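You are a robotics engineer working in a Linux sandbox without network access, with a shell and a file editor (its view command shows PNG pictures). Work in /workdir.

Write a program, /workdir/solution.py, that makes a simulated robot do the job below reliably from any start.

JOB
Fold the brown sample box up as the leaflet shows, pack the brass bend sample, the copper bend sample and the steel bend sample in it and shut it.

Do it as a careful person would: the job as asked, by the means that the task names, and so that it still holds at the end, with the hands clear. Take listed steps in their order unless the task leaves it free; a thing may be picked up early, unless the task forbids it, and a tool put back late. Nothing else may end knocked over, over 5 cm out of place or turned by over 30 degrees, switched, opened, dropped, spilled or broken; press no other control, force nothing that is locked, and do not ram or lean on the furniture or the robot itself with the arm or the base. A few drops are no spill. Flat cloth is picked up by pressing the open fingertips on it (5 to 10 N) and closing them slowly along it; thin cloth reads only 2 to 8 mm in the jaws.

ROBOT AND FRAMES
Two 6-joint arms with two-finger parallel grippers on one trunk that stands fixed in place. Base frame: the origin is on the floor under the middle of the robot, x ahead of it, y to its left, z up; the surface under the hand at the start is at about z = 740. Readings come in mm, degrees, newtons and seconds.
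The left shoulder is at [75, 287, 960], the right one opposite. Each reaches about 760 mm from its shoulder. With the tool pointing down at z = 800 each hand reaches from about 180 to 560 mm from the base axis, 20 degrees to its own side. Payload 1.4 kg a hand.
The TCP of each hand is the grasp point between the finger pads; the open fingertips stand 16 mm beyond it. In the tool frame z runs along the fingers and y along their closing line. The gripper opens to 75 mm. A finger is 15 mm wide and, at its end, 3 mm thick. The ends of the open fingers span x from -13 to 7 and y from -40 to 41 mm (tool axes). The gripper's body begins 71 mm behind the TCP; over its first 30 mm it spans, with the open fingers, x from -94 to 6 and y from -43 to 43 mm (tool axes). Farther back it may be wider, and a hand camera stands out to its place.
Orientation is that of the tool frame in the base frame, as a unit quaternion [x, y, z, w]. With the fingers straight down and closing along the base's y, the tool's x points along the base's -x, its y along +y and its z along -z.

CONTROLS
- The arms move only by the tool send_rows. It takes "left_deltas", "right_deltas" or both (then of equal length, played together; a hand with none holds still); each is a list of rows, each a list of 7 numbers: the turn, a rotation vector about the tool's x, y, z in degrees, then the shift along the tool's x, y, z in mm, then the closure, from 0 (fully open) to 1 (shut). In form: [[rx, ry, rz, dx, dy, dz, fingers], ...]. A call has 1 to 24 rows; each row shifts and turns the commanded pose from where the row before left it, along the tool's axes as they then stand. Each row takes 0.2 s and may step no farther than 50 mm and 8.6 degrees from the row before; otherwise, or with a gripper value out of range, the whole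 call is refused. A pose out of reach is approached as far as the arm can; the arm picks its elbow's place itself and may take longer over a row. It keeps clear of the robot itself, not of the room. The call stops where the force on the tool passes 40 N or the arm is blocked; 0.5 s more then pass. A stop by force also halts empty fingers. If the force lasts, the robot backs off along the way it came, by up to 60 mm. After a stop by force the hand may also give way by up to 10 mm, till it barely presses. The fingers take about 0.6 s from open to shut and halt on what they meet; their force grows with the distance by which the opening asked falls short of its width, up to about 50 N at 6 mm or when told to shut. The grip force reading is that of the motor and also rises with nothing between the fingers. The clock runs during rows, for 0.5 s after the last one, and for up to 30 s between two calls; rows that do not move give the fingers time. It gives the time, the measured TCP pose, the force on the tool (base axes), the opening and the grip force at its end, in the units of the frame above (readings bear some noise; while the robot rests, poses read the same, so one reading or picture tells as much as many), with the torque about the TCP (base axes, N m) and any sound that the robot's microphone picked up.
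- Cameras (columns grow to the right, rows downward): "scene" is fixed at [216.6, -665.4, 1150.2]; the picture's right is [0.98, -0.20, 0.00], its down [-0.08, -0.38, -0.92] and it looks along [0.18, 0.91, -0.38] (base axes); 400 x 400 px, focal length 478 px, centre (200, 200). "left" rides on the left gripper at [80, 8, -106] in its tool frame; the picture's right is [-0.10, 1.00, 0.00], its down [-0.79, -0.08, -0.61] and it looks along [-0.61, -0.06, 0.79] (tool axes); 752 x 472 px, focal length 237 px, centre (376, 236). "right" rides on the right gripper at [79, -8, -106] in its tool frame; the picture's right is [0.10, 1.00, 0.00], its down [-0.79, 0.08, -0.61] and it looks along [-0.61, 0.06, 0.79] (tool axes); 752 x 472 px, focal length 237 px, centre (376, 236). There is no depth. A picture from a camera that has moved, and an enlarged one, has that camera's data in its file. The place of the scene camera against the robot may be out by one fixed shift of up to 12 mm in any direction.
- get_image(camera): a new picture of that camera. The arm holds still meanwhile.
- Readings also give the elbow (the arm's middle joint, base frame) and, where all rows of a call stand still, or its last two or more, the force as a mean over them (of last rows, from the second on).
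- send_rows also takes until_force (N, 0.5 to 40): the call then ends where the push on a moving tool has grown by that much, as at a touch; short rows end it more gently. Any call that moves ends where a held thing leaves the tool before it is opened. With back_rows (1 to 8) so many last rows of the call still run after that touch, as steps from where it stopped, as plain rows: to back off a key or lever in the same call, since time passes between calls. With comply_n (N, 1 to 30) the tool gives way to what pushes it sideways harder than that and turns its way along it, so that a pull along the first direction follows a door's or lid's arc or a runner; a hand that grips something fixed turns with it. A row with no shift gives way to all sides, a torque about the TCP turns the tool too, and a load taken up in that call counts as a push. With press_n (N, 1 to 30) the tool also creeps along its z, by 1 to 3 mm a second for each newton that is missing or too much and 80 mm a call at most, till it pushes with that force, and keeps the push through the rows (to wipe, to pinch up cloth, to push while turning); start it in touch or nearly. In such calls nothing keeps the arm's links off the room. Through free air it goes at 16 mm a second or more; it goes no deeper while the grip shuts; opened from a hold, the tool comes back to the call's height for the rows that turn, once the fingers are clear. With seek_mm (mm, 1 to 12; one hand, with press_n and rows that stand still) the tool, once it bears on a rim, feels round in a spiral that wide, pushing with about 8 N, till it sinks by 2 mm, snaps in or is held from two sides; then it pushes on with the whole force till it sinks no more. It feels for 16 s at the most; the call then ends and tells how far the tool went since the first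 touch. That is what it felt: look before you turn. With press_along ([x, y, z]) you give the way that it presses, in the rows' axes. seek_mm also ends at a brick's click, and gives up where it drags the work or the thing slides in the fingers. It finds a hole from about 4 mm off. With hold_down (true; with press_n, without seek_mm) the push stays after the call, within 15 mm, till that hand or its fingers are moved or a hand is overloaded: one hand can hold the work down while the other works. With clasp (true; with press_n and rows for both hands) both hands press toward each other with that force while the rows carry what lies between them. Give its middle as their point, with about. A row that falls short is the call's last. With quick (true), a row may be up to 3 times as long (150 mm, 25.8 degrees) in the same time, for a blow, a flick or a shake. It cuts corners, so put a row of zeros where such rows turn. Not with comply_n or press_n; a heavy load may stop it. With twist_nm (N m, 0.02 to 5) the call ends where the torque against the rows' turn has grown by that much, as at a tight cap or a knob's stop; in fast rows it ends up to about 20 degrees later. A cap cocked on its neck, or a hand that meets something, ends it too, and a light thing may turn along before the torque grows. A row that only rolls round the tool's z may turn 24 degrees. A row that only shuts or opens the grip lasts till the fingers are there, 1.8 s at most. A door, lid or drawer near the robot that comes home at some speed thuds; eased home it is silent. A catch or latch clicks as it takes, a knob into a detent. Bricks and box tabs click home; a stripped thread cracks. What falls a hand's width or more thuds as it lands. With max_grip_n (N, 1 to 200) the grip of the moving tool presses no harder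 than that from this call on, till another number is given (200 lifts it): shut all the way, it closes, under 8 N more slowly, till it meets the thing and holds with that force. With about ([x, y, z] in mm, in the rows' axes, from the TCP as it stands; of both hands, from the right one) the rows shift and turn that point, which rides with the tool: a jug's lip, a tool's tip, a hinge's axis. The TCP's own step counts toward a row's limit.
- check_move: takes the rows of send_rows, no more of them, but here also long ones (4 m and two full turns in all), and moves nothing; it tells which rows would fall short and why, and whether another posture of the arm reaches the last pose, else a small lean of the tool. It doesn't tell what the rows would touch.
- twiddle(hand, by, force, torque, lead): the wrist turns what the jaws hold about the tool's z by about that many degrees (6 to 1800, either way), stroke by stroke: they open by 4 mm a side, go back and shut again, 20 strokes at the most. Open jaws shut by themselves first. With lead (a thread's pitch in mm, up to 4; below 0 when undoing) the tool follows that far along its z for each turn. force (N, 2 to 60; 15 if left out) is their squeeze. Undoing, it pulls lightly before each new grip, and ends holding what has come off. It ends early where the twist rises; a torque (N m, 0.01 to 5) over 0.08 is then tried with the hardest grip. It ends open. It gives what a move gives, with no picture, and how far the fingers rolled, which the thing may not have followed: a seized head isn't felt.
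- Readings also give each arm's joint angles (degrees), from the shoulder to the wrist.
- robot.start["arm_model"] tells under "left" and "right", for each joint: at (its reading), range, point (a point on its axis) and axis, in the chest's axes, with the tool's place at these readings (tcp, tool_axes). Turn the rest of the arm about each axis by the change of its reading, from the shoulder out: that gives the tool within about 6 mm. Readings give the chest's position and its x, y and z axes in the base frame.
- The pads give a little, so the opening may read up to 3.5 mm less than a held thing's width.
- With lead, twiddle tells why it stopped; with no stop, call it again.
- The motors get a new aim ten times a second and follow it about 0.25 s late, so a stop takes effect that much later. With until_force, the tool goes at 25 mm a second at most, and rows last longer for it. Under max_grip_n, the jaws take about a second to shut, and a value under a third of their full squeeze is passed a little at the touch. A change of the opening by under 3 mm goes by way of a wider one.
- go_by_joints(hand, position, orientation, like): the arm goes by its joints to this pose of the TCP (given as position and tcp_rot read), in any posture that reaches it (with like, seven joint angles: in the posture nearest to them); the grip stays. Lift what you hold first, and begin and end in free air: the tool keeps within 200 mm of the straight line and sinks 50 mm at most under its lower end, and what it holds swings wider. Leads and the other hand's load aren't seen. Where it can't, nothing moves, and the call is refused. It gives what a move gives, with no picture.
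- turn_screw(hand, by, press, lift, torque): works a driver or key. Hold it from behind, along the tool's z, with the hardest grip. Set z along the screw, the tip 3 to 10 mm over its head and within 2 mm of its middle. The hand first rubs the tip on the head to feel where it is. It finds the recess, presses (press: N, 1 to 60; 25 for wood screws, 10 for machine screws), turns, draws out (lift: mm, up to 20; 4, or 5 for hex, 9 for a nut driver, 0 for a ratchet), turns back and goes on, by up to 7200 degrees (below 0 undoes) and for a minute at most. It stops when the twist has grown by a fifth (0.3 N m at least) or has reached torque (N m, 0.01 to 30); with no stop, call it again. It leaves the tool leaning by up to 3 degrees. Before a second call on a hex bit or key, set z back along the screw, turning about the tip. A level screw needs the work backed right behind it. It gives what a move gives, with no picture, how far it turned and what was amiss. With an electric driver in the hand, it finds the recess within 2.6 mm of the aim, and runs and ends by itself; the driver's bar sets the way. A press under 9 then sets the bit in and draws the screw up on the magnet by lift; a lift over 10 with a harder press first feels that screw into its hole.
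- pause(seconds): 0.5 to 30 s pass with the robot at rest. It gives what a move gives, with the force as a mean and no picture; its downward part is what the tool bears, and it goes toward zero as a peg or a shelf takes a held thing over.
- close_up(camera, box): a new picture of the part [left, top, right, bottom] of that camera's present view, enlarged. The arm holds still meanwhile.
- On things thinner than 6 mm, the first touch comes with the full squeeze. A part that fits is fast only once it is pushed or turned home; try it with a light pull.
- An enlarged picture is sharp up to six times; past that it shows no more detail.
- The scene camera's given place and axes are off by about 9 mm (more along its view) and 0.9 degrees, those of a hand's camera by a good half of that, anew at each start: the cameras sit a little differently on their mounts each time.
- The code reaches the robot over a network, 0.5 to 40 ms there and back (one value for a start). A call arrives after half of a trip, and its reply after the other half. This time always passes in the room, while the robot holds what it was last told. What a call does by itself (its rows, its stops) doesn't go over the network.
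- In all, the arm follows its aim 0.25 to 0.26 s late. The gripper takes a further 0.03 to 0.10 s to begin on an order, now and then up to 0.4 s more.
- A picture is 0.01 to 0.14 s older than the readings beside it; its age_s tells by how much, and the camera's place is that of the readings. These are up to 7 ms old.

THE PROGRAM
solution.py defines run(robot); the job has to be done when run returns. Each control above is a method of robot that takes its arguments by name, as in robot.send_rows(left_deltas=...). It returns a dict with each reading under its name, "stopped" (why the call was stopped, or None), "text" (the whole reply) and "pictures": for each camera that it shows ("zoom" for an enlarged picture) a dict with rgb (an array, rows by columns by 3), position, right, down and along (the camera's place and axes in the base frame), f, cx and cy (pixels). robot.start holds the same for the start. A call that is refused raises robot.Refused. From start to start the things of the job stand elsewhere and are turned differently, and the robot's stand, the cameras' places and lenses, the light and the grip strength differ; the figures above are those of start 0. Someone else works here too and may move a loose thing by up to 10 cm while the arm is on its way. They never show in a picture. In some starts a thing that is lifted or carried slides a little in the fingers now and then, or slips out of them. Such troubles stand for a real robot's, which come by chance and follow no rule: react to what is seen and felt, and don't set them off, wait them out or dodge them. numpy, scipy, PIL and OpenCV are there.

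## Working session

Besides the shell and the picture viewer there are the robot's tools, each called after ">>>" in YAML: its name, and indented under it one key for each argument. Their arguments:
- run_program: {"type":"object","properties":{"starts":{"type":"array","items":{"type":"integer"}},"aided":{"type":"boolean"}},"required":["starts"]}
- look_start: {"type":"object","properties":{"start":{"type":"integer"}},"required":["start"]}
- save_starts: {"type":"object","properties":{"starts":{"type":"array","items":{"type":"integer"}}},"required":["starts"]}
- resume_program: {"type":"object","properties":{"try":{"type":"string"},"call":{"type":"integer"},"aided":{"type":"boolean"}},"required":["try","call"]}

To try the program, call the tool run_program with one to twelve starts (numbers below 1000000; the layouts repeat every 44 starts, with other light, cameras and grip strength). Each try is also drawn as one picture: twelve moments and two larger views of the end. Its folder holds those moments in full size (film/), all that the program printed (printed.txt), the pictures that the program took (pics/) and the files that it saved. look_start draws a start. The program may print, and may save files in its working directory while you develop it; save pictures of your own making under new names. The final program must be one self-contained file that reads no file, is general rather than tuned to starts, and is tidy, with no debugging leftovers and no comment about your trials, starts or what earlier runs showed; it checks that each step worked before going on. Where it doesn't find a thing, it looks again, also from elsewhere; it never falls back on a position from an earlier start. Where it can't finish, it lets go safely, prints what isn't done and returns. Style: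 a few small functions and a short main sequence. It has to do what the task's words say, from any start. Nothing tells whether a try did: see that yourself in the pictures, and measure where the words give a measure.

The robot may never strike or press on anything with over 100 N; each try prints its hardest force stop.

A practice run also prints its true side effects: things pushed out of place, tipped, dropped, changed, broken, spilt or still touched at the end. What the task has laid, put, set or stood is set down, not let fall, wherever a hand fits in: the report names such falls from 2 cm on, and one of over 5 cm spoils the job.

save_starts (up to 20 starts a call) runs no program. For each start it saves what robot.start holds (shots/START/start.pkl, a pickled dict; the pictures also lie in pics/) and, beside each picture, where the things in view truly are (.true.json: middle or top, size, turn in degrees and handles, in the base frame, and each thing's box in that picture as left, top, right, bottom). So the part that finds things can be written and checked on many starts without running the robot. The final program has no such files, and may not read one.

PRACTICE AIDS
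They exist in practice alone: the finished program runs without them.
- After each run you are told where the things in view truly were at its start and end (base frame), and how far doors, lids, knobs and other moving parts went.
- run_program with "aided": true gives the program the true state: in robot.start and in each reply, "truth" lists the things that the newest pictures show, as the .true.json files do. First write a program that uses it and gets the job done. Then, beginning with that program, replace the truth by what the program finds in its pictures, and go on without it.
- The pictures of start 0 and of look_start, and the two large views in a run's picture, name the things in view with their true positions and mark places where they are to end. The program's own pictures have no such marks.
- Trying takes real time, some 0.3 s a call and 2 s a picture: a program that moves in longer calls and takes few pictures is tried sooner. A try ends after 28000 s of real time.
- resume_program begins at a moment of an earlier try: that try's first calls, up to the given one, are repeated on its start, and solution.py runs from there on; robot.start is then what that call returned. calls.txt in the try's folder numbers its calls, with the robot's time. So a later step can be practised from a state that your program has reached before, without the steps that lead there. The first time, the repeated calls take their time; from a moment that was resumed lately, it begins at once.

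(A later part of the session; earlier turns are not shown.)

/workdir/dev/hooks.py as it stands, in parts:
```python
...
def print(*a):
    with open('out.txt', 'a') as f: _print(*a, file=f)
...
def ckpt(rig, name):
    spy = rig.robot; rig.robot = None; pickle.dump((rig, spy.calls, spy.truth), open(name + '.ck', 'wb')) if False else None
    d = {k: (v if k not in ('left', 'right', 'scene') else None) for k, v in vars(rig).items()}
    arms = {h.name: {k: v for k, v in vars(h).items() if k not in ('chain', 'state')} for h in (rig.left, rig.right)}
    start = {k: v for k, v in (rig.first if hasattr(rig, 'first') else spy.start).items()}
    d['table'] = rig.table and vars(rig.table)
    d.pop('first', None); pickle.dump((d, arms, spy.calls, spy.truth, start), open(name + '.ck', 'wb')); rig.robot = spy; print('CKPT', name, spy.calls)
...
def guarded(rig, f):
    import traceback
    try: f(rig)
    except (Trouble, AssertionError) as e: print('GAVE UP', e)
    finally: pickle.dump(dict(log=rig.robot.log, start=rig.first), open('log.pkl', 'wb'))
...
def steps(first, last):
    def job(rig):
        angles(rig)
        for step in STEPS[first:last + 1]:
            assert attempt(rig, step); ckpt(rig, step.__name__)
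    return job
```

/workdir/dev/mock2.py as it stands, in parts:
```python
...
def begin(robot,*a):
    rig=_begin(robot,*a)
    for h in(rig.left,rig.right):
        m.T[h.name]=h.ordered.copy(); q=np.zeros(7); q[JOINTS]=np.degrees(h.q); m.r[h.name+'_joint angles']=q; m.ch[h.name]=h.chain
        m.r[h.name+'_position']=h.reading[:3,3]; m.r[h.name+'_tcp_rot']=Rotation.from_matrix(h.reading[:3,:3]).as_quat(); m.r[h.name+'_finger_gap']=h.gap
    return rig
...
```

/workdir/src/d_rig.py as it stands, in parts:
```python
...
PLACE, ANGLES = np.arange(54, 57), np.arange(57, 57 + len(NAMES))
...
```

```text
truly, at the end (base frame, mm): brown sample box inside top [409.0, 37.0, 743.0], turned -1.0 degrees; brown sample box left back ear middle [360.0, 118.0, 767.0], turned to 89.5 degrees (shut 90.0, open 0.0); brown sample box back wall middle [411.0, 120.0, 767.0], turned to 88.3 degrees (shut 90.0, open 0.0); brown sample box wall top middle [407.0, -45.0, 793.0], turned to 81.7 degrees (shut 90.0, open 0.0); brown sample box left front ear middle [357.0, -44.0, 767.0], turned to 89.6 degrees (shut 90.0, open 0.0); brown sample box front wall middle [407.0, -49.0, 767.0], turned to 89.5 degrees (shut 90.0, open 0.0); brown sample box inner wall middle [407.0, -42.0, 768.0], turned to 97.5 degrees (shut 90.0, open 0.0); brown sample box left lid wing middle [336.0, 41.0, 769.0], turned to 93.7 degrees (shut 90.0, open 0.0); brown sample box lid middle [409.0, 42.0, 789.0], turned to 94.1 degrees (shut 90.0, open 0.0); brown sample box left side middle [330.0, 37.0, 767.0], turned to 89.6 degrees (shut 90.0, open 0.0); leaflet middle [716.0, 361.0, 873.0], turned -93.0 degrees; brown sample box right side middle [488.0, 34.0, 767.0], turned to 90.3 degrees (shut 90.0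, open 0.0)
truly, parts that move: brown sample box back wall turns from 90 (shut) to 0 (open) degrees: -0 at the start, -0.2 to 90.5 on the way, 88.3 at the end; brown sample box left back ear turns from 90 (shut) to 0 (open) degrees: 0 at the start, -8.5 to 172 on the way, 89.5 at the end; brown sample box right back ear turns from 90 (shut) to 0 (open) degrees: 0 at the start, -4.5 to 172 on the way, 90.9 at the end; brown sample box left side turns from 90 (shut) to 0 (open) degrees: -0 at the start, -0 to 139.2 on the way, 89.6 at the end; brown sample box right side turns from 90 (shut) to 0 (open) degrees: -0 at the start, -0 to 137.1 on the way, 90.3 at the end; brown sample box lid turns from 90 (shut) to 0 (open) degrees: 0 at the start, -0.5 to 94.1 on the way, 94.1 at the end; brown sample box front wall turns from 90 (shut) to 0 (open) degrees: -0 at the start, -0.1 to 90.7 on the way, 89.5 at the end; brown sample box left lid wing turns from 90 (shut) to 0 (open) degrees: 0 at the start, 0 to 172 on the way, 93.7 at the end

start 41: the program ran to its end; ended at 1177 s after 1418 calls; force stops 0; side effects: none; picture: runs/082_start41/film.png
truly, at the start (base frame, mm): brown sample box middle [313.0, 205.0, 742.0], turned -17.0 degrees; brass bend sample middle [274.0, -93.0, 749.0], turned 46.0 degrees; brown sample box inside top [314.0, 207.0, 743.0], turned -17.0 degrees; copper bend sample middle [455.0, -104.0, 749.0], turned -140.0 degrees; steel bend sample middle [247.0, -204.0, 749.0], turned -37.0 degrees; brown sample box right side middle [413.0, 174.0, 742.0], turned to -0.0 degrees (shut 90.0, open 0.0); brown sample box front wall middle [281.0, 100.0, 742.0], turned to 0.0 degrees (shut 90.0, open 0.0); brown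 sample box right front ear middle [381.0, 69.0, 742.0], turned to 0.0 degrees (shut 90.0, open 0.0); brown sample box wall top middle [273.0, 73.0, 742.0], turned to 0.0 degrees (shut 90.0, open 0.0); brown sample box back wall middle [345.0, 310.0, 742.0], turned to -0.1 degrees (shut 90.0, open 0.0); brown sample box right back ear middle [445.0, 279.0, 742.0], turned to -0.0 degrees (shut 90.0, open 0.0); brown sample box inner wall middle [264.0, 45.0, 742.0], turned to 0.0 degrees (shut 90.0, open 0.0); brown sample box left side middle [213.0, 236.0, 742.0], turned to -0.0 degrees (shut 90.0, open 0.0); brown sample box left front ear middle [181.0, 131.0, 742.0], turned to 0.0 degrees (shut 90.0, open 0.0); brown sample box left back ear middle [245.0, 340.0, 742.0], turned to -0.0 degrees (shut 90.0, open 0.0); brown sample box lid middle [376.0, 410.0, 741.0], turned to 0.1 degrees (shut 90.0, open 0.0)
truly, at the end (base frame, mm): brown sample box inside top [394.0, 37.0, 743.0], turned 3.0 degrees; brown sample box left back ear middle [339.0, 113.0, 767.0], turned to 89.6 degrees (shut 90.0, open 0.0); brown sample box back wall middle [390.0, 119.0, 767.0], turned to 89.6 degrees (shut 90.0, open 0.0); brown sample box wall top middle [399.0, -46.0, 793.0], turned to 79.2 degrees (shut 90.0, open 0.0); brown sample box left front ear middle [349.0, -48.0, 767.0], turned to 89.6 degrees (shut 90.0, open 0.0); brown sample box front wall middle [399.0, -49.0, 767.0], turned to 89.6 degrees (shut 90.0, open 0.0); brown sample box inner wall middle [399.0, -42.0, 769.0], turned to 99.8 degrees (shut 90.0, open 0.0); leaflet middle [648.0, 320.0, 873.0], turned -84.0 degrees; blue model gripper middle [325.0, 708.0, 753.0], turned 90.0 degrees; brown sample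 box lid middle [394.0, 40.0, 790.0], turned to 92.1 degrees (shut 90.0, open 0.0); brown sample box left lid wing middle [321.0, 34.0, 770.0], turned to 94.0 degrees (shut 90.0, open 0.0); brown sample box left side middle [315.0, 31.0, 767.0], turned to 89.4 degrees (shut 90.0, open 0.0); blue model gripper middle [410.0, 720.0, 753.0], turned 90.0 degrees; brown sample box right side middle [474.0, 39.0, 767.0], turned to 89.4 degrees (shut 90.0, open 0.0)
truly, parts that move: brown sample box right side turns from 90 (shut) to 0 (open) degrees: -0 at the start, -0 to 136.7 on the way, 89.4 at the end; brown sample box front wall turns from 90 (shut) to 0 (open) degrees: 0 at the start, -0.1 to 91.3 on the way, 89.6 at the end; brown sample box right front ear turns from 90 (shut) to 0 (open) degrees: 0 at the start, -4.1 to 162.2 on the way, 89.6 at the end; brown sample box wall top turns from 90 (shut) to 0 (open) degrees: 0 at the start, 0 to 90.8 on the way, 79.2 at the end; brown sample box back wall turns from 90 (shut) to 0 (open) degrees: -0.1 at the start, -0.5 to 90.5 on the way, 89.6 at the end; brown sample box right back ear turns from 90 (shut) to 0 (open) degrees: -0 at the start, -4.1 to 172 on the way, 89.6 at the end; brown sample box inner wall turns from 90 (shut) to 0 (open) degrees: 0 at the start, 0 to 110.7 on the way, 99.8 at the end; brown sample box left side turns from 90 (shut) to 0 (open) degrees: -0 at the start, -0 to 139.7 on the way, 89.4 at the end

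start 42: the program ran to its end; ended at 1312 s after 1568 calls; force stops 0; side effects: none; picture: runs/082_start42/film.png
truly, at the start (base frame, mm): brown sample box middle [397.0, 162.0, 742.0], turned -32.0 degrees; brass bend sample middle [396.0, -172.0, 749.0], turned 70.0 degrees; brown sample box inside top [398.0, 163.0, 743.0], turned -32.0 degrees; copper bend sample middle [479.0, -54.0, 749.0], turned -145.0 degrees; steel bend sample middle [263.0, -222.0, 749.0], turned -14.0 degrees; brown sample box left front ear middle [250.0, 124.0, 742.0], turned to 0.0 degrees (shut 90.0, open 0.0); brown sample box front wall middle [339.0, 69.0, 742.0], turned to 0.0 degrees (shut 90.0, open 0.0); brown sample box wall top middle [323.0, 44.0, 742.0], turned to 0.0 degrees (shut 90.0, open 0.0); brown sample box left side middle [308.0, 217.0, 742.0], turned to -0.0 degrees (shut 90.0, open 0.0); brown sample box inner wall middle [308.0, 20.0, 742.0], turned to 0.0 degrees (shut 90.0, open 0.0); brown sample box right front ear middle [427.0, 13.0, 742.0], turned to 0.0 degrees (shut 90.0, open 0.0); brown sample box right side middle [486.0, 106.0, 742.0], turned to -0.0 degrees (shut 90.0, open 0.0); brown sample box left back ear middle [366.0, 310.0, 742.0], turned to -0.0 degrees (shut 90.0, open 0.0); brown sample box back wall middle [455.0, 255.0, 742.0], turned to -0.1 degrees (shut 90.0, open 0.0); brown sample box right back ear middle [543.0, 199.0, 742.0], turned to -0.0 degrees (shut 90.0, open 0.0); brown sample box left lid wing middle [432.0, 396.0, 741.0], turned to 0.0 degrees (shut 90.0, open 0.0)
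truly, at the end (base frame, mm): brown sample box middle [413.0, 45.0, 741.0], turned 4.0 degrees; brown sample box inside top [413.0, 46.0, 743.0], turned 4.0 degrees; brown sample box left back ear middle [357.0, 122.0, 767.0], turned to 89.6 degrees (shut 90.0, open 0.0); brown sample box back wall middle [407.0, 129.0, 767.0], turned to 89.5 degrees (shut 90.0, open 0.0); brown sample box left front ear middle [368.0, -39.0, 767.0], turned to 89.6 degrees (shut 90.0, open 0.0); brown sample box wall top middle [418.0, -36.0, 793.0], turned to 80.7 degrees (shut 90.0, open 0.0); brown sample box front wall middle [418.0, -39.0, 767.0], turned to 89.5 degrees (shut 90.0, open 0.0); brown sample box inner wall middle [418.0, -32.0, 768.0], turned to 98.4 degrees (shut 90.0, open 0.0); brown sample box lid middle [412.0, 50.0, 790.0], turned to 92.3 degrees (shut 90.0, open 0.0); brown sample box left lid wing middle [340.0, 42.0, 770.0], turned to 94.6 degrees (shut 90.0, open 0.0); brown sample box left side middle [334.0, 39.0, 767.0], turned to 89.4 degrees (shut 90.0, open 0.0); blue model gripper middle [460.0, 720.0, 753.0], turned 90.0 degrees; brown sample box right side middle [492.0, 50.0, 767.0], turned to 89.4 degrees (shut 90.0, open 0.0)
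truly, parts that move: brown sample box left front ear turns from 90 (shut) to 0 (open) degrees: 0 at the start, -6.9 to 159.7 on the way, 89.6 at the end; brown sample box front wall turns from 90 (shut) to 0 (open) degrees: 0 at the start, -0.1 to 91.2 on the way, 89.5 at the end; brown sample box wall top turns from 90 (shut) to 0 (open) degrees: 0 at the start, 0 to 98 on the way, 80.7 at the end; brown sample box left side turns from 90 (shut) to 0 (open) degrees: -0 at the start, -0 to 138.4 on the way, 89.4 at the end; brown sample box inner wall turns from 90 (shut) to 0 (open) degrees: 0 at the start, 0 to 111.9 on the way, 98.4 at the end; brown sample box right front ear turns from 90 (shut) to 0 (open) degrees: 0 at the start, -7.7 to 161.3 on the way, 89.6 at the end; brown sample box right side turns from 90 (shut) to 0 (open) degrees: -0 at the start, -0 to 138.7 on the way, 89.4 at the end; brown sample box left back ear turns from 90 (shut) to 0 (open) degrees: -0 at the start, -6.9 to 172 on the way, 89.6 at the end

start 43: the program ran to its end; ended at 1364 s after 1613 calls; force stops 1, the hardest at 40 N; side effects: none; picture: runs/082_start43/film.png
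truly, at the start (base frame, mm): brown sample box middle [464.0, 182.0, 742.0], turned 27.0 degrees; brass bend sample middle [340.0, -142.0, 749.0], turned 77.0 degrees; brown sample box inside top [463.0, 184.0, 743.0], turned 27.0 degrees; copper bend sample middle [586.0, -128.0, 749.0], turned 139.0 degrees; steel bend sample middle [312.0, -9.0, 749.0], turned 179.0 degrees; brown sample box left side middle [371.0, 134.0, 742.0], turned to -0.0 degrees (shut 90.0, open 0.0); brown sample box left back ear middle [321.0, 232.0, 742.0], turned to -0.0 degrees (shut 90.0, open 0.0); brown sample box back wall middle [414.0, 280.0, 742.0], turned to -0.1 degrees (shut 90.0, open 0.0); brown sample box left front ear middle [421.0, 37.0, 742.0], turned to 0.0 degrees (shut 90.0, open 0.0); brown sample box front wall middle [514.0, 85.0, 742.0], turned to 0.0 degrees (shut 90.0, open 0.0); brown sample box left lid wing middle [281.0, 333.0, 741.0], turned to 0.0 degrees (shut 90.0, open 0.0); brown sample box lid middle [366.0, 373.0, 741.0], turned to 0.1 degrees (shut 90.0, open 0.0); brown sample box right side middle [557.0, 230.0, 742.0], turned to -0.0 degrees (shut 90.0, open 0.0); brown sample box right back ear middle [507.0, 327.0, 742.0], turned to -0.0 degrees (shut 90.0, open 0.0); brown sample box wall top middle [528.0, 59.0, 742.0], turned to 0.0 degrees (shut 90.0, open 0.0); brown sample box inner wall middle [541.0, 33.0, 742.0], turned to 0.0 degrees (shut 90.0, open 0.0)
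truly, at the end (base frame, mm): brown sample box inside top [392.0, 46.0, 743.0], turned 1.0 degrees; brown sample box left back ear middle [339.0, 124.0, 767.0], turned to 89.6 degrees (shut 90.0, open 0.0); brown sample box back wall middle [390.0, 128.0, 767.0], turned to 89.6 degrees (shut 90.0, open 0.0); brown sample box wall top middle [393.0, -37.0, 793.0], turned to 80.6 degrees (shut 90.0, open 0.0); brown sample box front wall middle [393.0, -40.0, 767.0], turned to 89.5 degrees (shut 90.0, open 0.0); brown sample box inner wall middle [393.0, -33.0, 768.0], turned to 98.5 degrees (shut 90.0, open 0.0); brown sample box lid middle [391.0, 49.0, 790.0], turned to 92.1 degrees (shut 90.0, open 0.0); brown sample box left lid wing middle [318.0, 45.0, 770.0], turned to 94.1 degrees (shut 90.0, open 0.0); brown sample box left side middle [312.0, 42.0, 767.0], turned to 89.4 degrees (shut 90.0, open 0.0); blue model gripper middle [340.0, 720.0, 753.0], turned 90.0 degrees; blue model gripper middle [425.0, 708.0, 753.0], turned 90.0 degrees; brown sample box right side middle [471.0, 46.0, 767.0], turned to 89.4 degrees (shut 90.0, open 0.0); blue model gripper middle [510.0, 720.0, 753.0], turned 90.0 degrees
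truly, parts that move: brown sample box left side turns from 90 (shut) to 0 (open) degrees: -0 at the start, -0 to 139.4 on the way, 89.4 at the end; brown sample box left back ear turns from 90 (shut) to 0 (open) degrees: -0 at the start, -8.8 to 172 on the way, 89.6 at the end; brown sample box back wall turns from 90 (shut) to 0 (open) degrees: -0.1 at the start, -0.2 to 90.5 on the way, 89.6 at the end; brown sample box left front ear turns from 90 (shut) to 0 (open) degrees: 0 at the start, -8.8 to 163.1 on the way, 89.6 at the end; brown sample box front wall turns from 90 (shut) to 0 (open) degrees: 0 at the start, -0.1 to 91.4 on the way, 89.5 at the end; brown sample box left lid wing turns from 90 (shut) to 0 (open) degrees: 0 at the start, 0 to 172 on the way, 94.1 at the end; brown sample box lid turns from 90 (shut) to 0 (open) degrees: 0.1 at the start, -0.4 to 92.1 on the way, 92.1 at the end; brown sample box right side turns from 90 (shut) to 0 (open) degrees: -0 at the start, -0 to 135.4 on the way, 89.4 at the end
raise_sides: the left hand cannot reach
crease_lid: stopped in row 1 (left hand): the force on the tool passed its limit at 40 N (the readings are from after the stop); the commanded pose is now the measured one
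```

```bash
cd /workdir && ls runs/082_start39 runs/082_start39/film && python3 -c "
from PIL import Image
print(Image.open('runs/082_start39/film.png').size)" && python3 - <<'E'
import glob
from PIL import Image, ImageDraw
ims=[]
for s in [106,97,34,35,36,37,38,39,40,41,42,43]:
    f=sorted(glob.glob(f'/workdir/runs/082_start{s}/pics/*_left.png'),key=lambda p:int(p.split('/')[-1].split('_')[0]))[-1]
    im=Image.open(f).convert('RGB').crop((126,60,626,400)); ImageDraw.Draw(im).text((5,5),str(s),fill=(255,255,0)); ims.append(im)
W=Image.new('RGB',(1500,340*4))
for k,im in enumerate(ims): W.paste(im,(k%3*500,k//3*340))
W.save('/tmp/m.png')
E
```

```text
runs/082_start39:
calls.txt
film
film.png
pics
printed.txt
solution.py

runs/082_start39/film:
00_0s.png
01_39s.png
02_75s.png
03_126s.png
04_177s.png
05_245s.png
06_346s.png
07_477s.png
08_622s.png
09_767s.png
10_897s.png
11_1009s.png
(1280, 1000)
```

View /tmp/m.png

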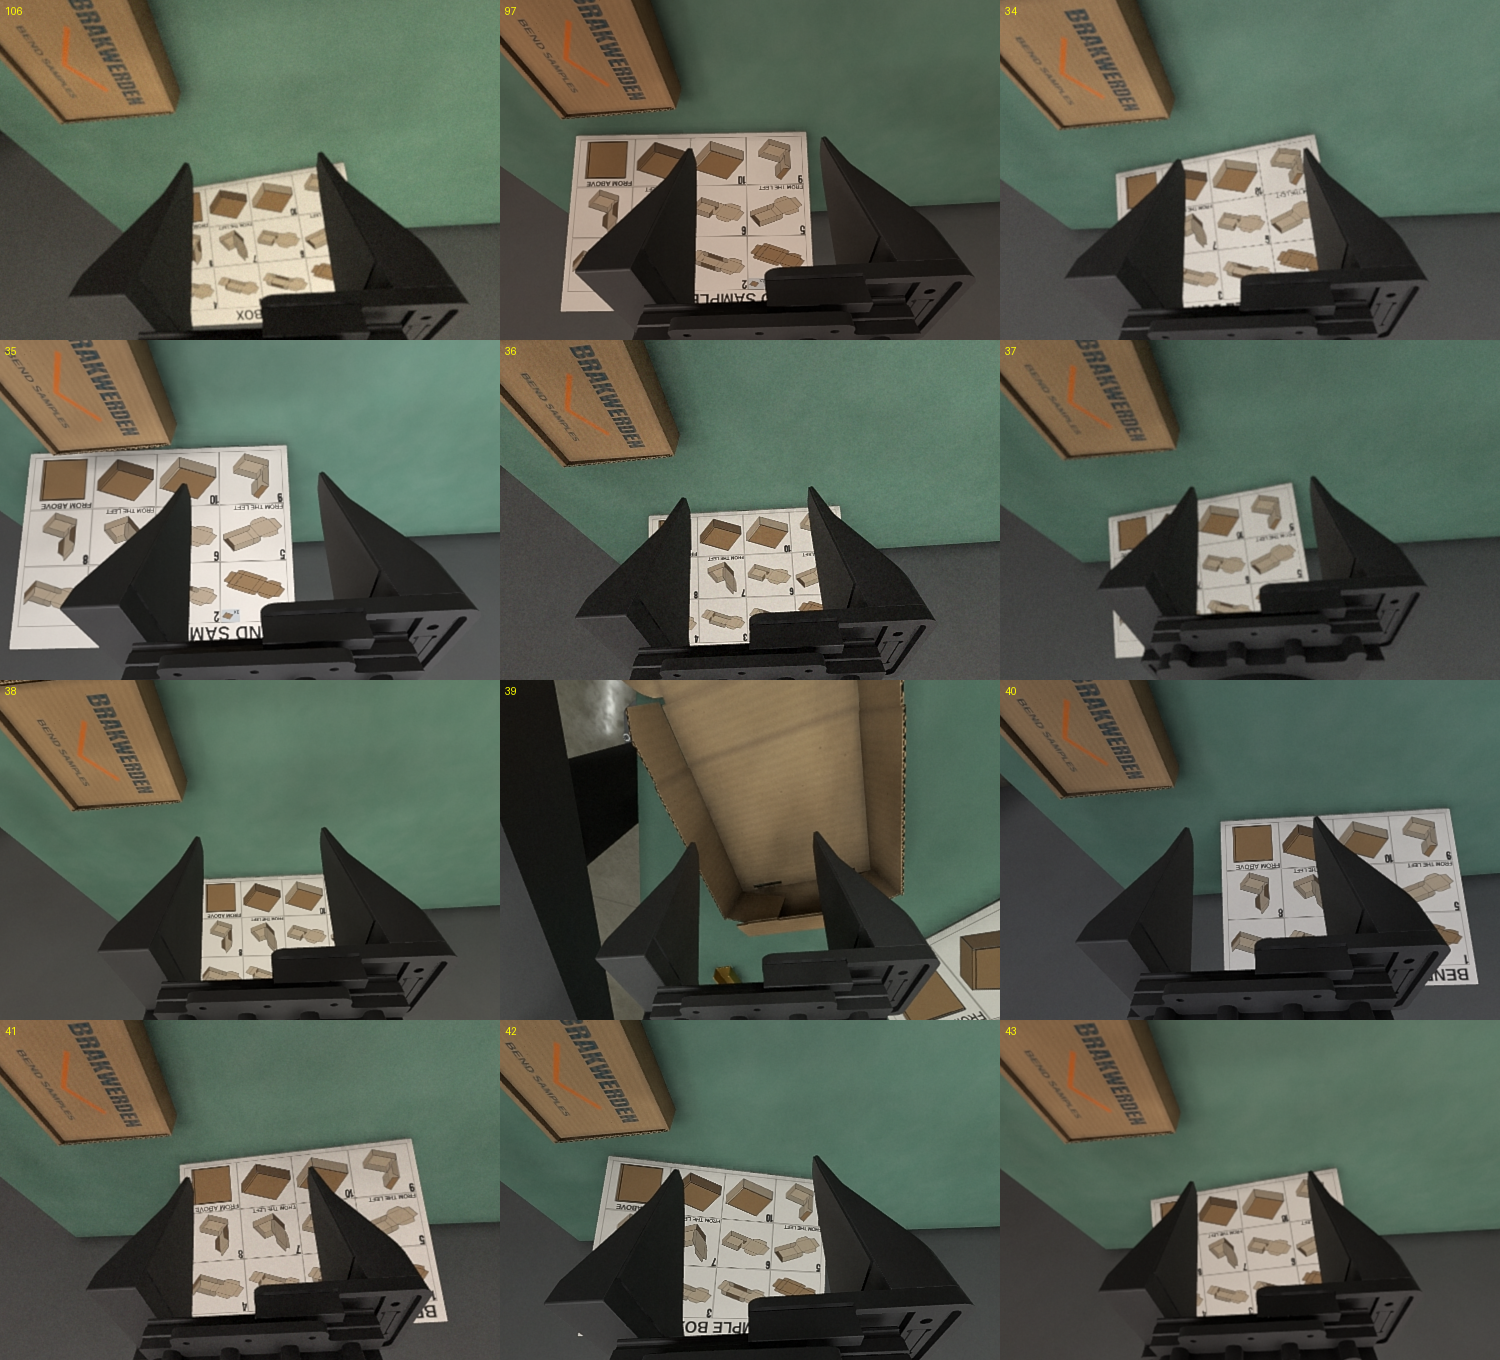

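View /workdir/runs/082_start39/film.png

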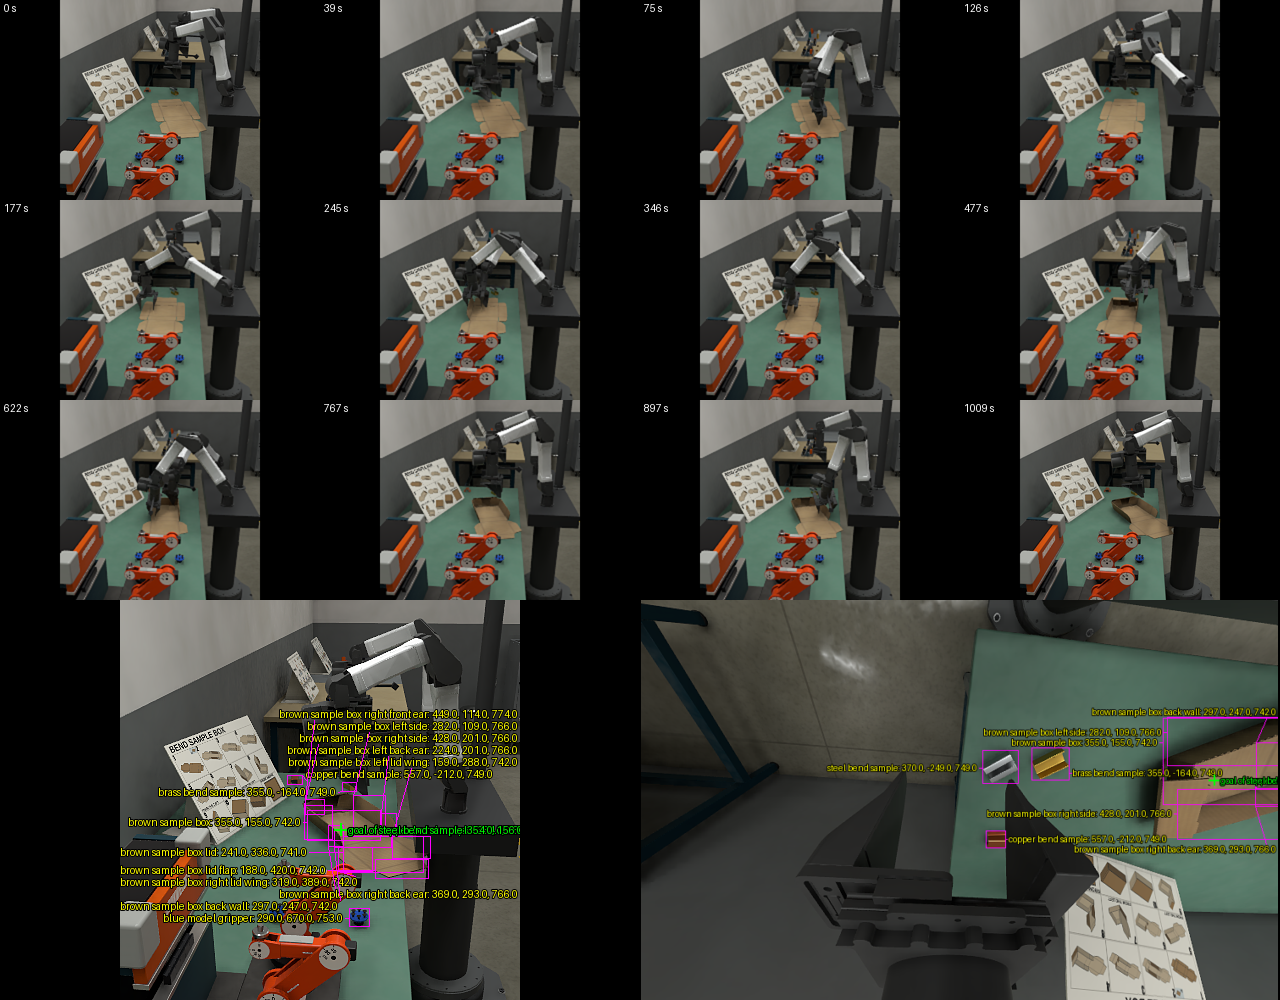

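```bash
cd /workdir && head -5 runs/082_start39/calls.txt | cut -c1-250; grep -n -i -E "reach|stopp|click|block" runs/082_start39/calls.txt | cut -c1-260 | head -40; ls runs/082_start39/pics/*.png | sed 's/.*\///' | sort -n | tr '\n' ' '
```

```text
1 0.1 s check_move
2 1.9 s send_rows
3 1.9 s check_move
4 3.3 s send_rows
5 3.3 s get_image
000_left.png 000_right.png 000_scene.png 005_left.png 009_left.png 013_left.png 016_left.png 019_left.png 023_left.png 026_left.png 029_left.png 033_left.png 039_right.png 042_right.png 046_right.png 049_right.png 053_right.png 056_right.png 060_right.png 063_right.png 066_right.png 070_right.png 073_right.png 114_left.png 149_left.png 153_left.png 182_left.png 211_left.png 215_left.png 244_left.png 272_left.png 293_left.png 296_left.png 310_left.png 320_left.png 338_left.png 341_left.png 344_left.png 372_left.png 390_left.png 402_left.png 420_left.png 423_left.png 426_left.png 429_left.png 430_left.png 448_right.png 470_left.png 473_left.png 474_left.png 477_left.png 480_left.png 481_left.png 497_right.png 519_left.png 522_left.png 523_left.png 526_left.png 529_left.png 541_right.png 571_right.png 652_left.png 655_left.png 658_left.png 673_right.png 757_left.png 766_left.png 769_left.png 772_left.png 788_right.png 874_left.png 877_left.png 880_left.png 902_left.png 905_left.png 908_left.png 923_right.png 1014_left.png 1023_left.png 1026_left.png 1029_left.png 1045_right.png 1136_left.png 1140_left.png 1143_left.png 1152_left.png 
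```

```bash
cd /workdir && cat src/c_arm.py
```

```text
# ---------------------------------------------------------------- the arms

JOINTS = [0, 1, 3, 4, 5, 6]
EASY = np.radians([0, 40, 90, 40, 90, 0])
STIFFNESS = vec(80, 80, 80, 10, 10, 10) * 1000
# An arm's errors: joint offsets, sag, shift and tilt of its base, shift and turn of its camera, play.
ARM_ERROR = np.r_[np.zeros(6), -0.4, -0.1, -2, -2.5, np.zeros(17)]
ARM_DOUBT = np.r_[1, 1.5, 1.5, 2.5, 2, 3, 0.5, 0.5, 0.7, 1, 10, 5, 6, 0.5, 1, 5, 5, 5, 0.6, 0.6, 0.6, [0.12] * 6]
FINGERTIPS = np.array([[6, -39.4, 16], [6, 39.4, 16]])


class Chain:
    """The kinematics of an arm as its motors read it."""

    def __init__(self, model, chest):
        self.zero, self.limits = (np.radians(np.array(model[key])[JOINTS]) for key in ('at', 'range'))
        self.points = np.array(model['point'])[JOINTS] + chest
        self.axes = np.array(model['axis'])[JOINTS]
        self.axes /= np.linalg.norm(self.axes, axis=1)[:, None]
        self.tool = axes_pose(model['tool_axes'], np.array(model['tcp']) + chest)

    def links(self, q):
        """The tool's pose, and a point and the axis of each joint."""
        R, shift, points, axes = np.eye(3), np.zeros(3), [], []
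        for point, axis, angle in zip(self.points, self.axes, q - self.zero):
            points.append(R @ point + shift)
            axes.append(R @ axis)
            R = R @ rotv(axis * angle)
            shift = points[-1] - R @ point
        return pose(R, shift) @ self.tool, np.array(points), np.array(axes)

    def forward(self, q):
        return self.links(q)[0]

    def levers(self, q, point):
        """How a point of the tool moves with each joint."""
        T, points, axes = self.links(q)
        return np.cross(axes, at(T, point) - points)

    def inverse(self, goal, q):
        """Joint angles for a pose, and by how much they miss it."""
        for _ in range(40):
            T, points, axes = self.links(q)
            miss = np.r_[goal[:3, 3] - T[:3, 3], 200 * logr(goal[:3, :3] @ T[:3, :3].T)]
            if miss @ miss < 0.01:
                break
            J = np.vstack([np.cross(axes, T[:3, 3] - points).T, 200 * axes.T])
            step = np.linalg.solve(J.T @ J + 25 * np.eye(6), J.T @ miss)
            q = np.clip(q + step * min(1, 0.4 / abs(step).max()), *self.limits.T)
        return q, np.linalg.norm(miss)


class Arm:
    """An arm with soft joints: where it really is, and what to order so that it goes and pushes as wanted."""

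    def __init__(self, start, name, slots, state):
        self.name, self.slots, self.state = name, slots, state
        self.chain = Chain(start['arm_model'][name], vec(0, 0, 960))
        self.take(start)
        self.mount = inv(self.reading) @ Picture(start['pictures'][name]).given
        self.ordered, self.opening, self.point, self.brightest = self.reading, 75.0, TIP, 0
        self.calibrated = False
        self.relax()

    def relax(self):
        """Drops all aims and pushes."""
        self.aim, self.goal = self.q, self.pose
        self.lead, self.bias, self.push, self.twist = np.zeros(6), np.zeros(6), np.zeros(3), np.zeros(3)

    def take(self, reply):
        name = self.name
        self.reading = pose(Rotation.from_quat(reply[name + '_tcp_rot']).as_matrix(), reply[name + '_position'])
        self.q = self.chain.inverse(self.reading, np.radians(np.array(reply[name + '_joint angles'])[JOINTS]))[0]
        self.gap, self.grip = reply[name + '_finger_gap'], reply[name + '_gripper_force']

    def load(self, q):
        return self.chain.levers(q, (-44, 0, -100))[:, 2] / 300

    def real(self, q, error=None):
        error = self.state[self.slots] if error is None else error
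        T = self.chain.forward(q + np.radians(error[:6] + error[21:] + np.r_[0, error[6:10], 0] * self.load(q)))
        base, R = self.chain.points[0], rot(*error[13:15])
        return pose(R, base + error[10:13] - R @ base) @ T

    @property
    def pose(self):
        return self.real(self.q)

    def lens(self, error):
        return self.mount @ pose(rot(*error[18:21]), error[15:18])

    def view(self, error, q=None):
        return self.real(self.q if q is None else q, error) @ self.lens(error)

    def solve(self, goal, q):
        for _ in range(2):
            bent = np.r_[q[:2], max(q[2], 0.5), q[3:]]
            q, miss = self.chain.inverse(goal @ inv(self.real(q)) @ self.chain.forward(q), bent)
        return q, miss

    def order(self):
        """The pose to order: ahead of the aim by the joints' friction and by what the push and the twist need."""
        load = abs(self.load(self.aim))
        friction = np.radians([0.22, 0.35 + 0.6 * load[1], 0.45 + 0.25 * load[2], 0.65, 0.6, 0.6])
        levers = self.chain.levers(self.aim, self.point)
        strain = (levers @ self.push + self.chain.links(self.aim)[2] @ self.twist) / STIFFNESS
        q = self.aim + self.lead * friction + self.bias + strain / max(1, np.linalg.norm(strain @ levers) / 104)
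        return self.chain.forward(np.clip(q, self.chain.limits[:, 0] + 0.02, self.chain.limits[:, 1] - 0.02))

    def head_for(self, goal):
        q, miss = self.solve(goal, self.aim)
        if miss > 8:
            raise OutOfReach(f'the {self.name} hand cannot reach')
        self.lead = np.clip(self.lead + (q - self.aim) / math.radians(0.25), -1, 1)
        self.aim, self.goal = q, goal

    def easy(self, goal, gap=75):
        """Whether a pose lies well within the joints' ranges and clear of the robot's stand."""
        camera, *parts = at(goal, [self.mount[:3, 3], (0, gap / 2, 16), (0, -gap / 2, 16), (-94, 43, -71), (-94, -43, -71),
                                   (0, 43, -71), (0, -43, -71), (-44, 0, -220)])
        if (camera[0] < 218 and camera[2] < 893) or min(part[0] for part in parts) < 192:
            return False
        q, miss = self.solve(goal, EASY)
        q = np.degrees(q)
        return miss < 1 and q[2] > 35 and abs(q[3]) < 80 and abs(q[5]) < 110

    def bearing(self, place):
        x, y = place[:2] - self.chain.points[0, :2]
        return math.degrees(math.atan2(y, x))

    def distance(self, places):
        return np.linalg.norm(places[..., :2] - self.chain.points[0, :2], axis=-1)

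    def toward(self, place, distance):
        """The spot at a distance from the arm's base in the direction of a place."""
        return self.chain.points[0, :2] + distance * vec(cos(self.bearing(place)), sin(self.bearing(place)))

    def leaned(self, goal, gap=75):
        """The pose, leaned about the fingertips as far as is needed to reach it."""
        tip = at(goal, TIP)
        axis = np.cross(tip - self.chain.points[0], [0, 0, 1])
        for angle in np.radians([*range(0, 76, 5), -5, -10, -15, -20]):
            R = rotv(axis / np.linalg.norm(axis) * angle) @ goal[:3, :3]
            if self.easy(pose(R, tip - R @ TIP), gap):
                return pose(R, tip - R @ TIP)
        raise OutOfReach(f'the {self.name} hand cannot reach')
```

```bash
cd /workdir && cat > dev/pp.py <<'E'
import sys
from PIL import Image, ImageDraw
import glob
run=sys.argv[1]; names=sys.argv[2].split(','); cols=int(sys.argv[3]) if len(sys.argv)>3 else 3
w=1500//cols; h=w*472//752
W=Image.new('RGB',(1500,h*((len(names)+cols-1)//cols)))
for k,n in enumerate(names):
    f=glob.glob(f'/workdir/runs/{run}/pics/{n}_*.png')[0]
    im=Image.open(f).convert('RGB').resize((w,h)); ImageDraw.Draw(im).text((5,5),f.split('/')[-1],fill=(255,255,0)); W.paste(im,(k%cols*w,k//cols*h))
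W.save('/tmp/m.png')
E
python3 dev/pp.py 082_start39 529,541,571,652,658,673,757,772,788,874,880,923; awk '$4!="check_move"' runs/082_start39/calls.txt | awk '$1>=560 && $1<=800 {printf "%s:%s:%s ", $1,$2,substr($4,1,4)}'
```

```text
560:489.0:send 562:491.9:send 564:493.5:send 566:496.0:send 568:498.3:send 570:500.8:send 572:503.2:send 574:505.8:send 576:508.0:send 578:510.6:send 580:512.8:send 582:515.4:send 584:517.6:send 586:519.0:send 588:520.3:send 589:521.0:go_b 591:522.4:send 593:523.8:send 595:525.2:send 597:526.5:send 599:529.9:send 601:530.8:send 603:534.4:send 605:537.5:send 606:537.5:get_ 608:540.5:send 609:540.5:get_ 611:543.3:send 612:543.3:get_ 614:545.3:send 616:547.1:send 618:548.0:send 620:548.9:send 622:550.5:send 624:552.2:send 626:555.6:send 627:555.6:get_ 629:557.7:send 631:559.2:send 633:563.2:send 635:565.7:send 637:567.6:send 639:568.9:send 641:570.2:send 643:572.2:send 645:573.5:send 647:575.1:send 649:577.0:send 651:578.8:send 653:579.7:send 655:580.6:send 657:582.2:send 659:583.9:send 661:587.0:send 663:589.3:send 665:592.6:send 667:593.7:send 669:594.9:send 671:596.7:send 673:599.8:send 675:602.2:send 677:604.8:send 679:607.0:send 681:609.6:send 683:611.9:send 685:614.5:send 687:616.7:send 689:619.3:send 691:621.5:send 693:622.9:send 695:624.4:send 697:625.8:send 699:629.1:send 701:631.1:send 703:632.4:send 705:633.9:send 707:635.9:send 708:635.9:get_ 710:637.6:send 712:638.9:send 714:642.3:send 716:645.4:send 717:645.4:get_ 719:647.5:send 720:647.6:get_ 722:649.6:send 723:649.6:get_ 725:651.6:send 727:653.3:send 729:654.3:send 731:655.2:send 733:656.7:send 735:658.5:send 737:661.8:send 738:661.9:get_ 740:664.0:send 742:665.5:send 744:669.7:send 746:672.4:send 748:673.8:send 750:675.1:send 752:676.9:send 754:678.9:send 756:680.2:send 758:681.8:send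 760:683.7:send 762:685.5:send 764:686.4:send 766:687.9:send 768:689.7:send 770:692.8:send 772:695.7:send 774:699.0:send 776:700.2:send 778:701.3:send 780:702.9:send 782:705.4:send 784:707.7:send 786:710.2:send 788:712.5:send 790:715.0:send 792:717.3:send 794:719.8:send 796:722.2:send 798:724.7:send 800:727.2:send 
```

View /tmp/m.png

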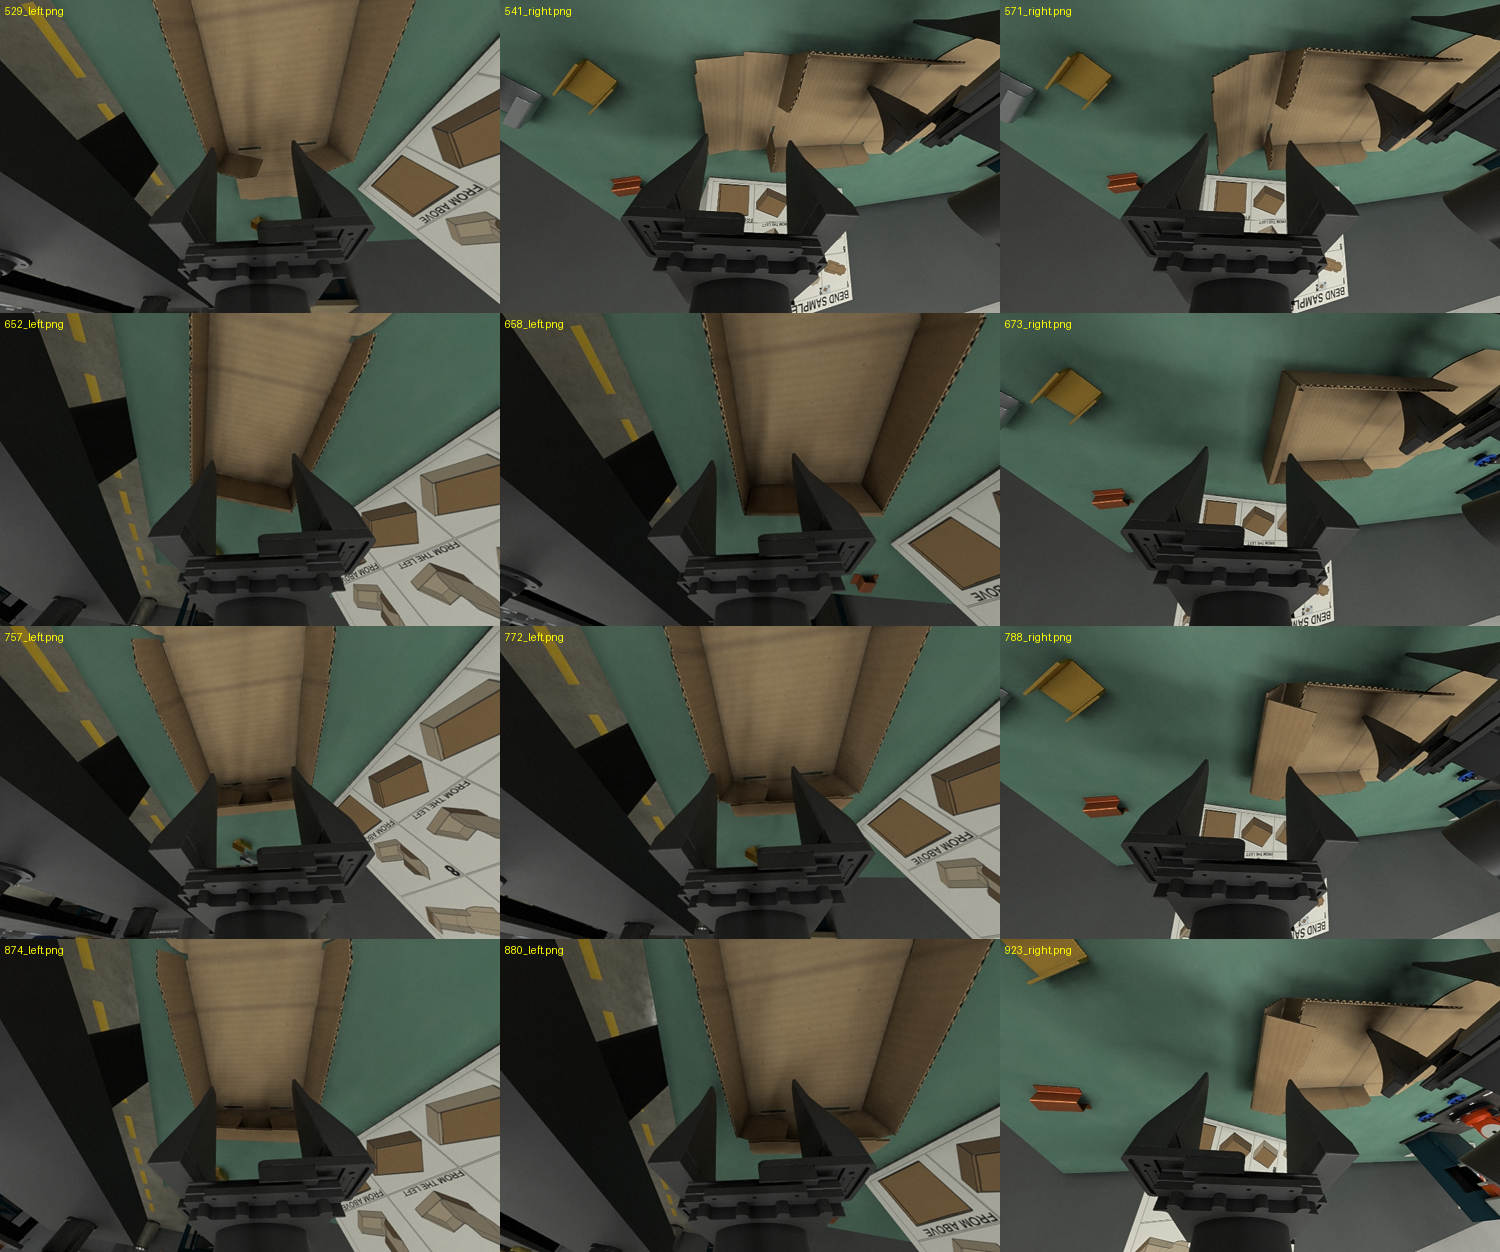

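```bash
cd /workdir && for s in 46 47 56 57 58 60 63 65 68 29; do echo "== $s"; awk '/ flat r/{p=1} /rolled/{print; p=0} p' runs/081_start$s/out.txt | cut -c1-110 | sed 's/heard: //' ; done | head -120
```

```text
== 46
533 flat r -35,-65,24 F1,-2,-7 g48/2 NS=90 FS=92 FFE=90 FW=89 WT=98 IW=52
536 down r -34,-69,28 F5,6,-2 g20/28 WT=95 IW=65 BW=2
538 shut r -34,-70,29 F5,8,-1 g18/50 WT=88 IW=74
540 rock -1400 r -33,-71,25 F-4,-5,1 g9/58 NS=88 WT=68 IW=112 BW=0
542 back r -35,-72,26 F4,6,-1 g8/58 WT=71 IW=110
!! 544.5 click, click
544 rock 1500 r -35,-76,19 F3,6,-13 g13/58 FW=90 WT=80 IW=100
547 back r -30,-74,21 F-2,-2,1 g10/10 
  look left (58, 27) [ 0.8 -1.3 -0. ] [386.1 161.1   4.4]
  look left (58, 27) [ 0.8 -1.4 -0. ] [386.1 161.2   4.4]
561 rolled 81 90 90 l -0,21,106 F-4,1,-0 g74/0 
== 47
452 flat r -33,-65,27 F-0,-2,-8 g50/3 NS=88 FS=92 NFE=89 FFE=90 FW=88 WT=75 IW=75
455 down r -32,-74,23 F2,4,1 g10/11 FW=90 WT=69 IW=109
457 shut r -31,-74,26 F4,5,-1 g9/55 WT=68 IW=112
459 rock 1500 r -34,-77,18 F2,4,-12 g12/55 WT=71 IW=109
462 back r -28,-76,23 F-2,-4,1 g10/13 
464 rock 2100 r -32,-78,18 F2,2,-13 g13/55 WT=78 IW=102
466 back r -27,-76,22 F-3,-4,1 g10/13 WT=76 IW=105
!! 469.0 click, click
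469 rock 2800 r -31,-79,21 F2,2,-11 g12/54 WT=80 IW=100 BW=2
471 back r -28,-77,20 F-2,-5,1 g10/13 BW=0
486 rolled 88 92 87 l 2,19,108 F-3,2,-0 g75/0 
== 56
653 flat r -32,-65,24 F0,-1,-6 g48/2 WT=98 IW=52
656 down r -33,-68,30 F3,6,-1 g20/27 FW=89 IW=63 BW=2
658 shut r -33,-69,30 F4,8,-0 g18/54 WT=92 IW=69
660 rock -1400 r -33,-69,26 F-6,-5,2 g10/46 WT=69 IW=110 BW=0
662 back r -34,-71,27 F3,5,1 g9/39 WT=71
!! 664.5 click, click
664 rock 1500 r -35,-76,21 F3,5,-12 g12/57 FW=90 WT=80 IW=100
667 back r -30,-73,23 F-2,-5,2 g10/10 
682 rolled 85 96 92 l 2,20,111 F-3,2,0 g74/0 
== 57
521 flat r -34,-66,23 F-1,-1,-6 g49/3 FS=92 NFE=90 FFE=90 FW=89 WT=98 IW=52
524 down r -33,-70,28 F3,5,0 g20/27 IW=63
525 shut r -33,-70,28 F4,7,-1 g19/48 WT=91 IW=70
528 rock -1400 r -33,-72,26 F-3,-4,1 g10/53 NS=88 WT=68 IW=112
530 back r -35,-73,27 F4,5,-1 g8/49 WT=70 IW=110
!! 532.0 click, click
532 rock 1500 r -37,-78,19 F3,3,-13 g13/52 FW=90 WT=80 IW=100
534 back r -31,-75,22 F-0,-3,2 g10/14 
  look left (59, 33) [ 0.3 -3.4 -0. ] [407.2 140.2  -1.7]
  look left (59, 33) [-0.1 -3.8 -0. ] [407.6 140.6  -1.7]
549 rolled 81 90 89 l -0,16,109 F-3,1,1 g74/0 
== 58
493 flat r -31,-64,25 F-1,-1,-8 g48/1 NS=90 FS=92 NFE=90 FFE=90 FW=88 WT=97 IW=50
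496 down r -29,-69,30 F4,5,-0 g20/26 IW=63 BW=2
498 shut r -30,-70,31 F5,7,-1 g18/51 WT=93 IW=68
501 rock -1400 r -30,-70,27 F-4,-4,1 g10/45 NS=88 WT=70 IW=109 BW=0
503 back r -31,-71,29 F4,5,0 g9/38 
!! 505.3 click, click
505 rock 1500 r -31,-76,22 F2,4,-13 g12/55 FW=90 WT=81 IW=99
508 back r -27,-73,24 F-2,-4,2 g10/11 
522 rolled 86 94 86 l 4,17,106 F-4,1,1 g74/0 
== 60
630 flat r -34,-64,24 F-0,-1,-6 g49/3 NS=90 FS=92 FFE=90 FW=89 WT=98 IW=52
634 down r -33,-68,30 F3,4,-1 g19/29 IW=63 BW=2
635 shut r -33,-68,30 F5,7,-1 g18/59 WT=92 IW=69
638 rock -1400 r -33,-69,27 F-4,-5,1 g10/54 NS=88 WT=70 IW=108 BW=0
639 back r -34,-70,27 F3,4,-0 g8/45 IW=110
!! 641.8 click, click
642 rock 1500 r -35,-76,21 F3,5,-14 g12/59 FW=90 WT=81 IW=100
644 back r -30,-73,23 F-0,-4,2 g10/11 
  look left (52, 63) [0.1 0.  0. ] [390.8 156.2   2.5]
  look left (52, 63) [0.1 0.1 0. ] [390.8 156.2   2.5]
658 rolled 89 89 90 l -0,21,110 F-3,3,-1 g74/0 
== 63
593 flat r -38,-62,25 F1,-2,-7 g49/1 NS=90 NFE=91 FFE=90 WT=98 IW=49
596 down r -36,-68,29 F6,5,-1 g20/29 NFE=90 FW=89 WT=97 IW=63 BW=2
597 shut r -36,-68,30 F5,6,-1 g19/48 WT=92 IW=69
600 rock -1400 r -35,-70,27 F-4,-5,-0 g10/51 NS=88 WT=69 IW=111 BW=0
602 back r -37,-71,27 F6,5,-1 g8/46 
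!! 604.7 click, click
605 rock 1500 r -40,-74,20 F3,3,-13 g12/52 FW=90 WT=80 IW=100
607 back r -32,-73,23 F-2,-5,0 g10/13 
622 rolled 85 94 93 l 1,20,107 F-3,2,1 g74/0 
== 65
600 flat r -35,-63,26 F-0,-1,-8 g48/3 NS=90 NFE=92 FFE=92 WT=98 IW=49
603 down r -32,-69,30 F4,6,-1 g19/30 NFE=90 FFE=90 IW=61 BW=2
604 shut r -32,-69,31 F4,7,-2 g18/50 WT=94 IW=66
608 rock -1400 r -32,-70,29 F-2,-3,-0 g10/45 NS=88 WT=70 IW=105 BW=0
609 back r -33,-72,27 F2,6,0 g9/36 IW=110
!! 611.8 click, click
612 rock 1500 r -36,-76,21 F0,2,-13 g12/50 WT=81 IW=100
614 back r -30,-74,25 F-1,-3,1 g10/13 
628 rolled 89 92 88 l 2,15,108 F-3,2,-0 g74/0 
== 68
886 flat r -28,-59,39 F1,3,-12 g48/3 FS=92 NFE=99 FFE=99 WT=83 IW=35
889 eased r -34,-48,62 F-2,0,2 g52/1 NS=84 NFE=89 FFE=90 FW=84 WT=66 IW=27
892 flat r -37,-58,25 F1,-0,-10 g48/0 NS=89 FW=88 WT=90 IW=51
895 down r -35,-68,28 F4,5,0 g20/28 WT=94 IW=66
896 shut r -35,-70,28 F4,6,-1 g16/32 FW=90 WT=77 IW=90
899 rock -1400 r -35,-72,24 F-5,-5,0 g9/57 WT=68 IW=112
900 back r -35,-73,26 F4,5,-0 g9/57 WT=73 IW=107
!! 903.0 click, click
903 rock 1500 r -35,-78,20 F3,7,-14 g13/57 WT=81 IW=100
905 back r -31,-75,22 F-2,-5,2 g10/10 
920 rolled 87 94 90 l 0,16,112 F-3,2,-0 g74/0 
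== 29
471 flat r -31,-65,24 F1,-1,-7 g49/1 FS=92 NFE=90 FFE=90 WT=98 IW=50
474 down r -31,-69,29 F4,7,0 g20/29 WT=95 IW=65 BW=2
475 shut r -31,-69,30 F3,8,-0 g18/55 WT=89 IW=72
478 rock -1400 r -33,-69,26 F-5,-6,2 g10/52 WT=68 IW=112 BW=0
480 back r -33,-70,26 F3,6,1 g9/44 WT=75 IW=105
!! 482.4 click, click
482 rock 1500 r -33,-76,21 F2,6,-14 g12/60 WT=88 IW=93
485 back r -29,-73,22 F-3,-4,2 g10/11 
499 rolled 84 96 90 l 2,20,107 F-3,2,1 g74/0 
```

```bash
cd /workdir && cat > dev/y4.py <<'E'
PATIENCE = 1
def run(robot): guarded(begin(robot), steps(0, 4))
E
sh dev/mk2 y4
```

```text
(no output)
```

```bash
cd /workdir && cat > dev/y4.py <<'E'
PATIENCE = 0
_lock_front = lock_front
def lock_front(rig, arm):
    ckpt(rig, 'lock'); r = _lock_front(rig, arm); print('lock', r, rig.state[PLACE], 'q', np.degrees(rig.right.q).round(), np.degrees(rig.left.q).round()); return r
_attempt = attempt
def attempt(rig, step):
    global PATIENCE
    PATIENCE = 0 if step is roll_front else 3
    return _attempt(rig, step)
def run(robot): guarded(begin(robot), steps(0, 4))
E
sh dev/mk2 y4
```

```text
(no output)
```

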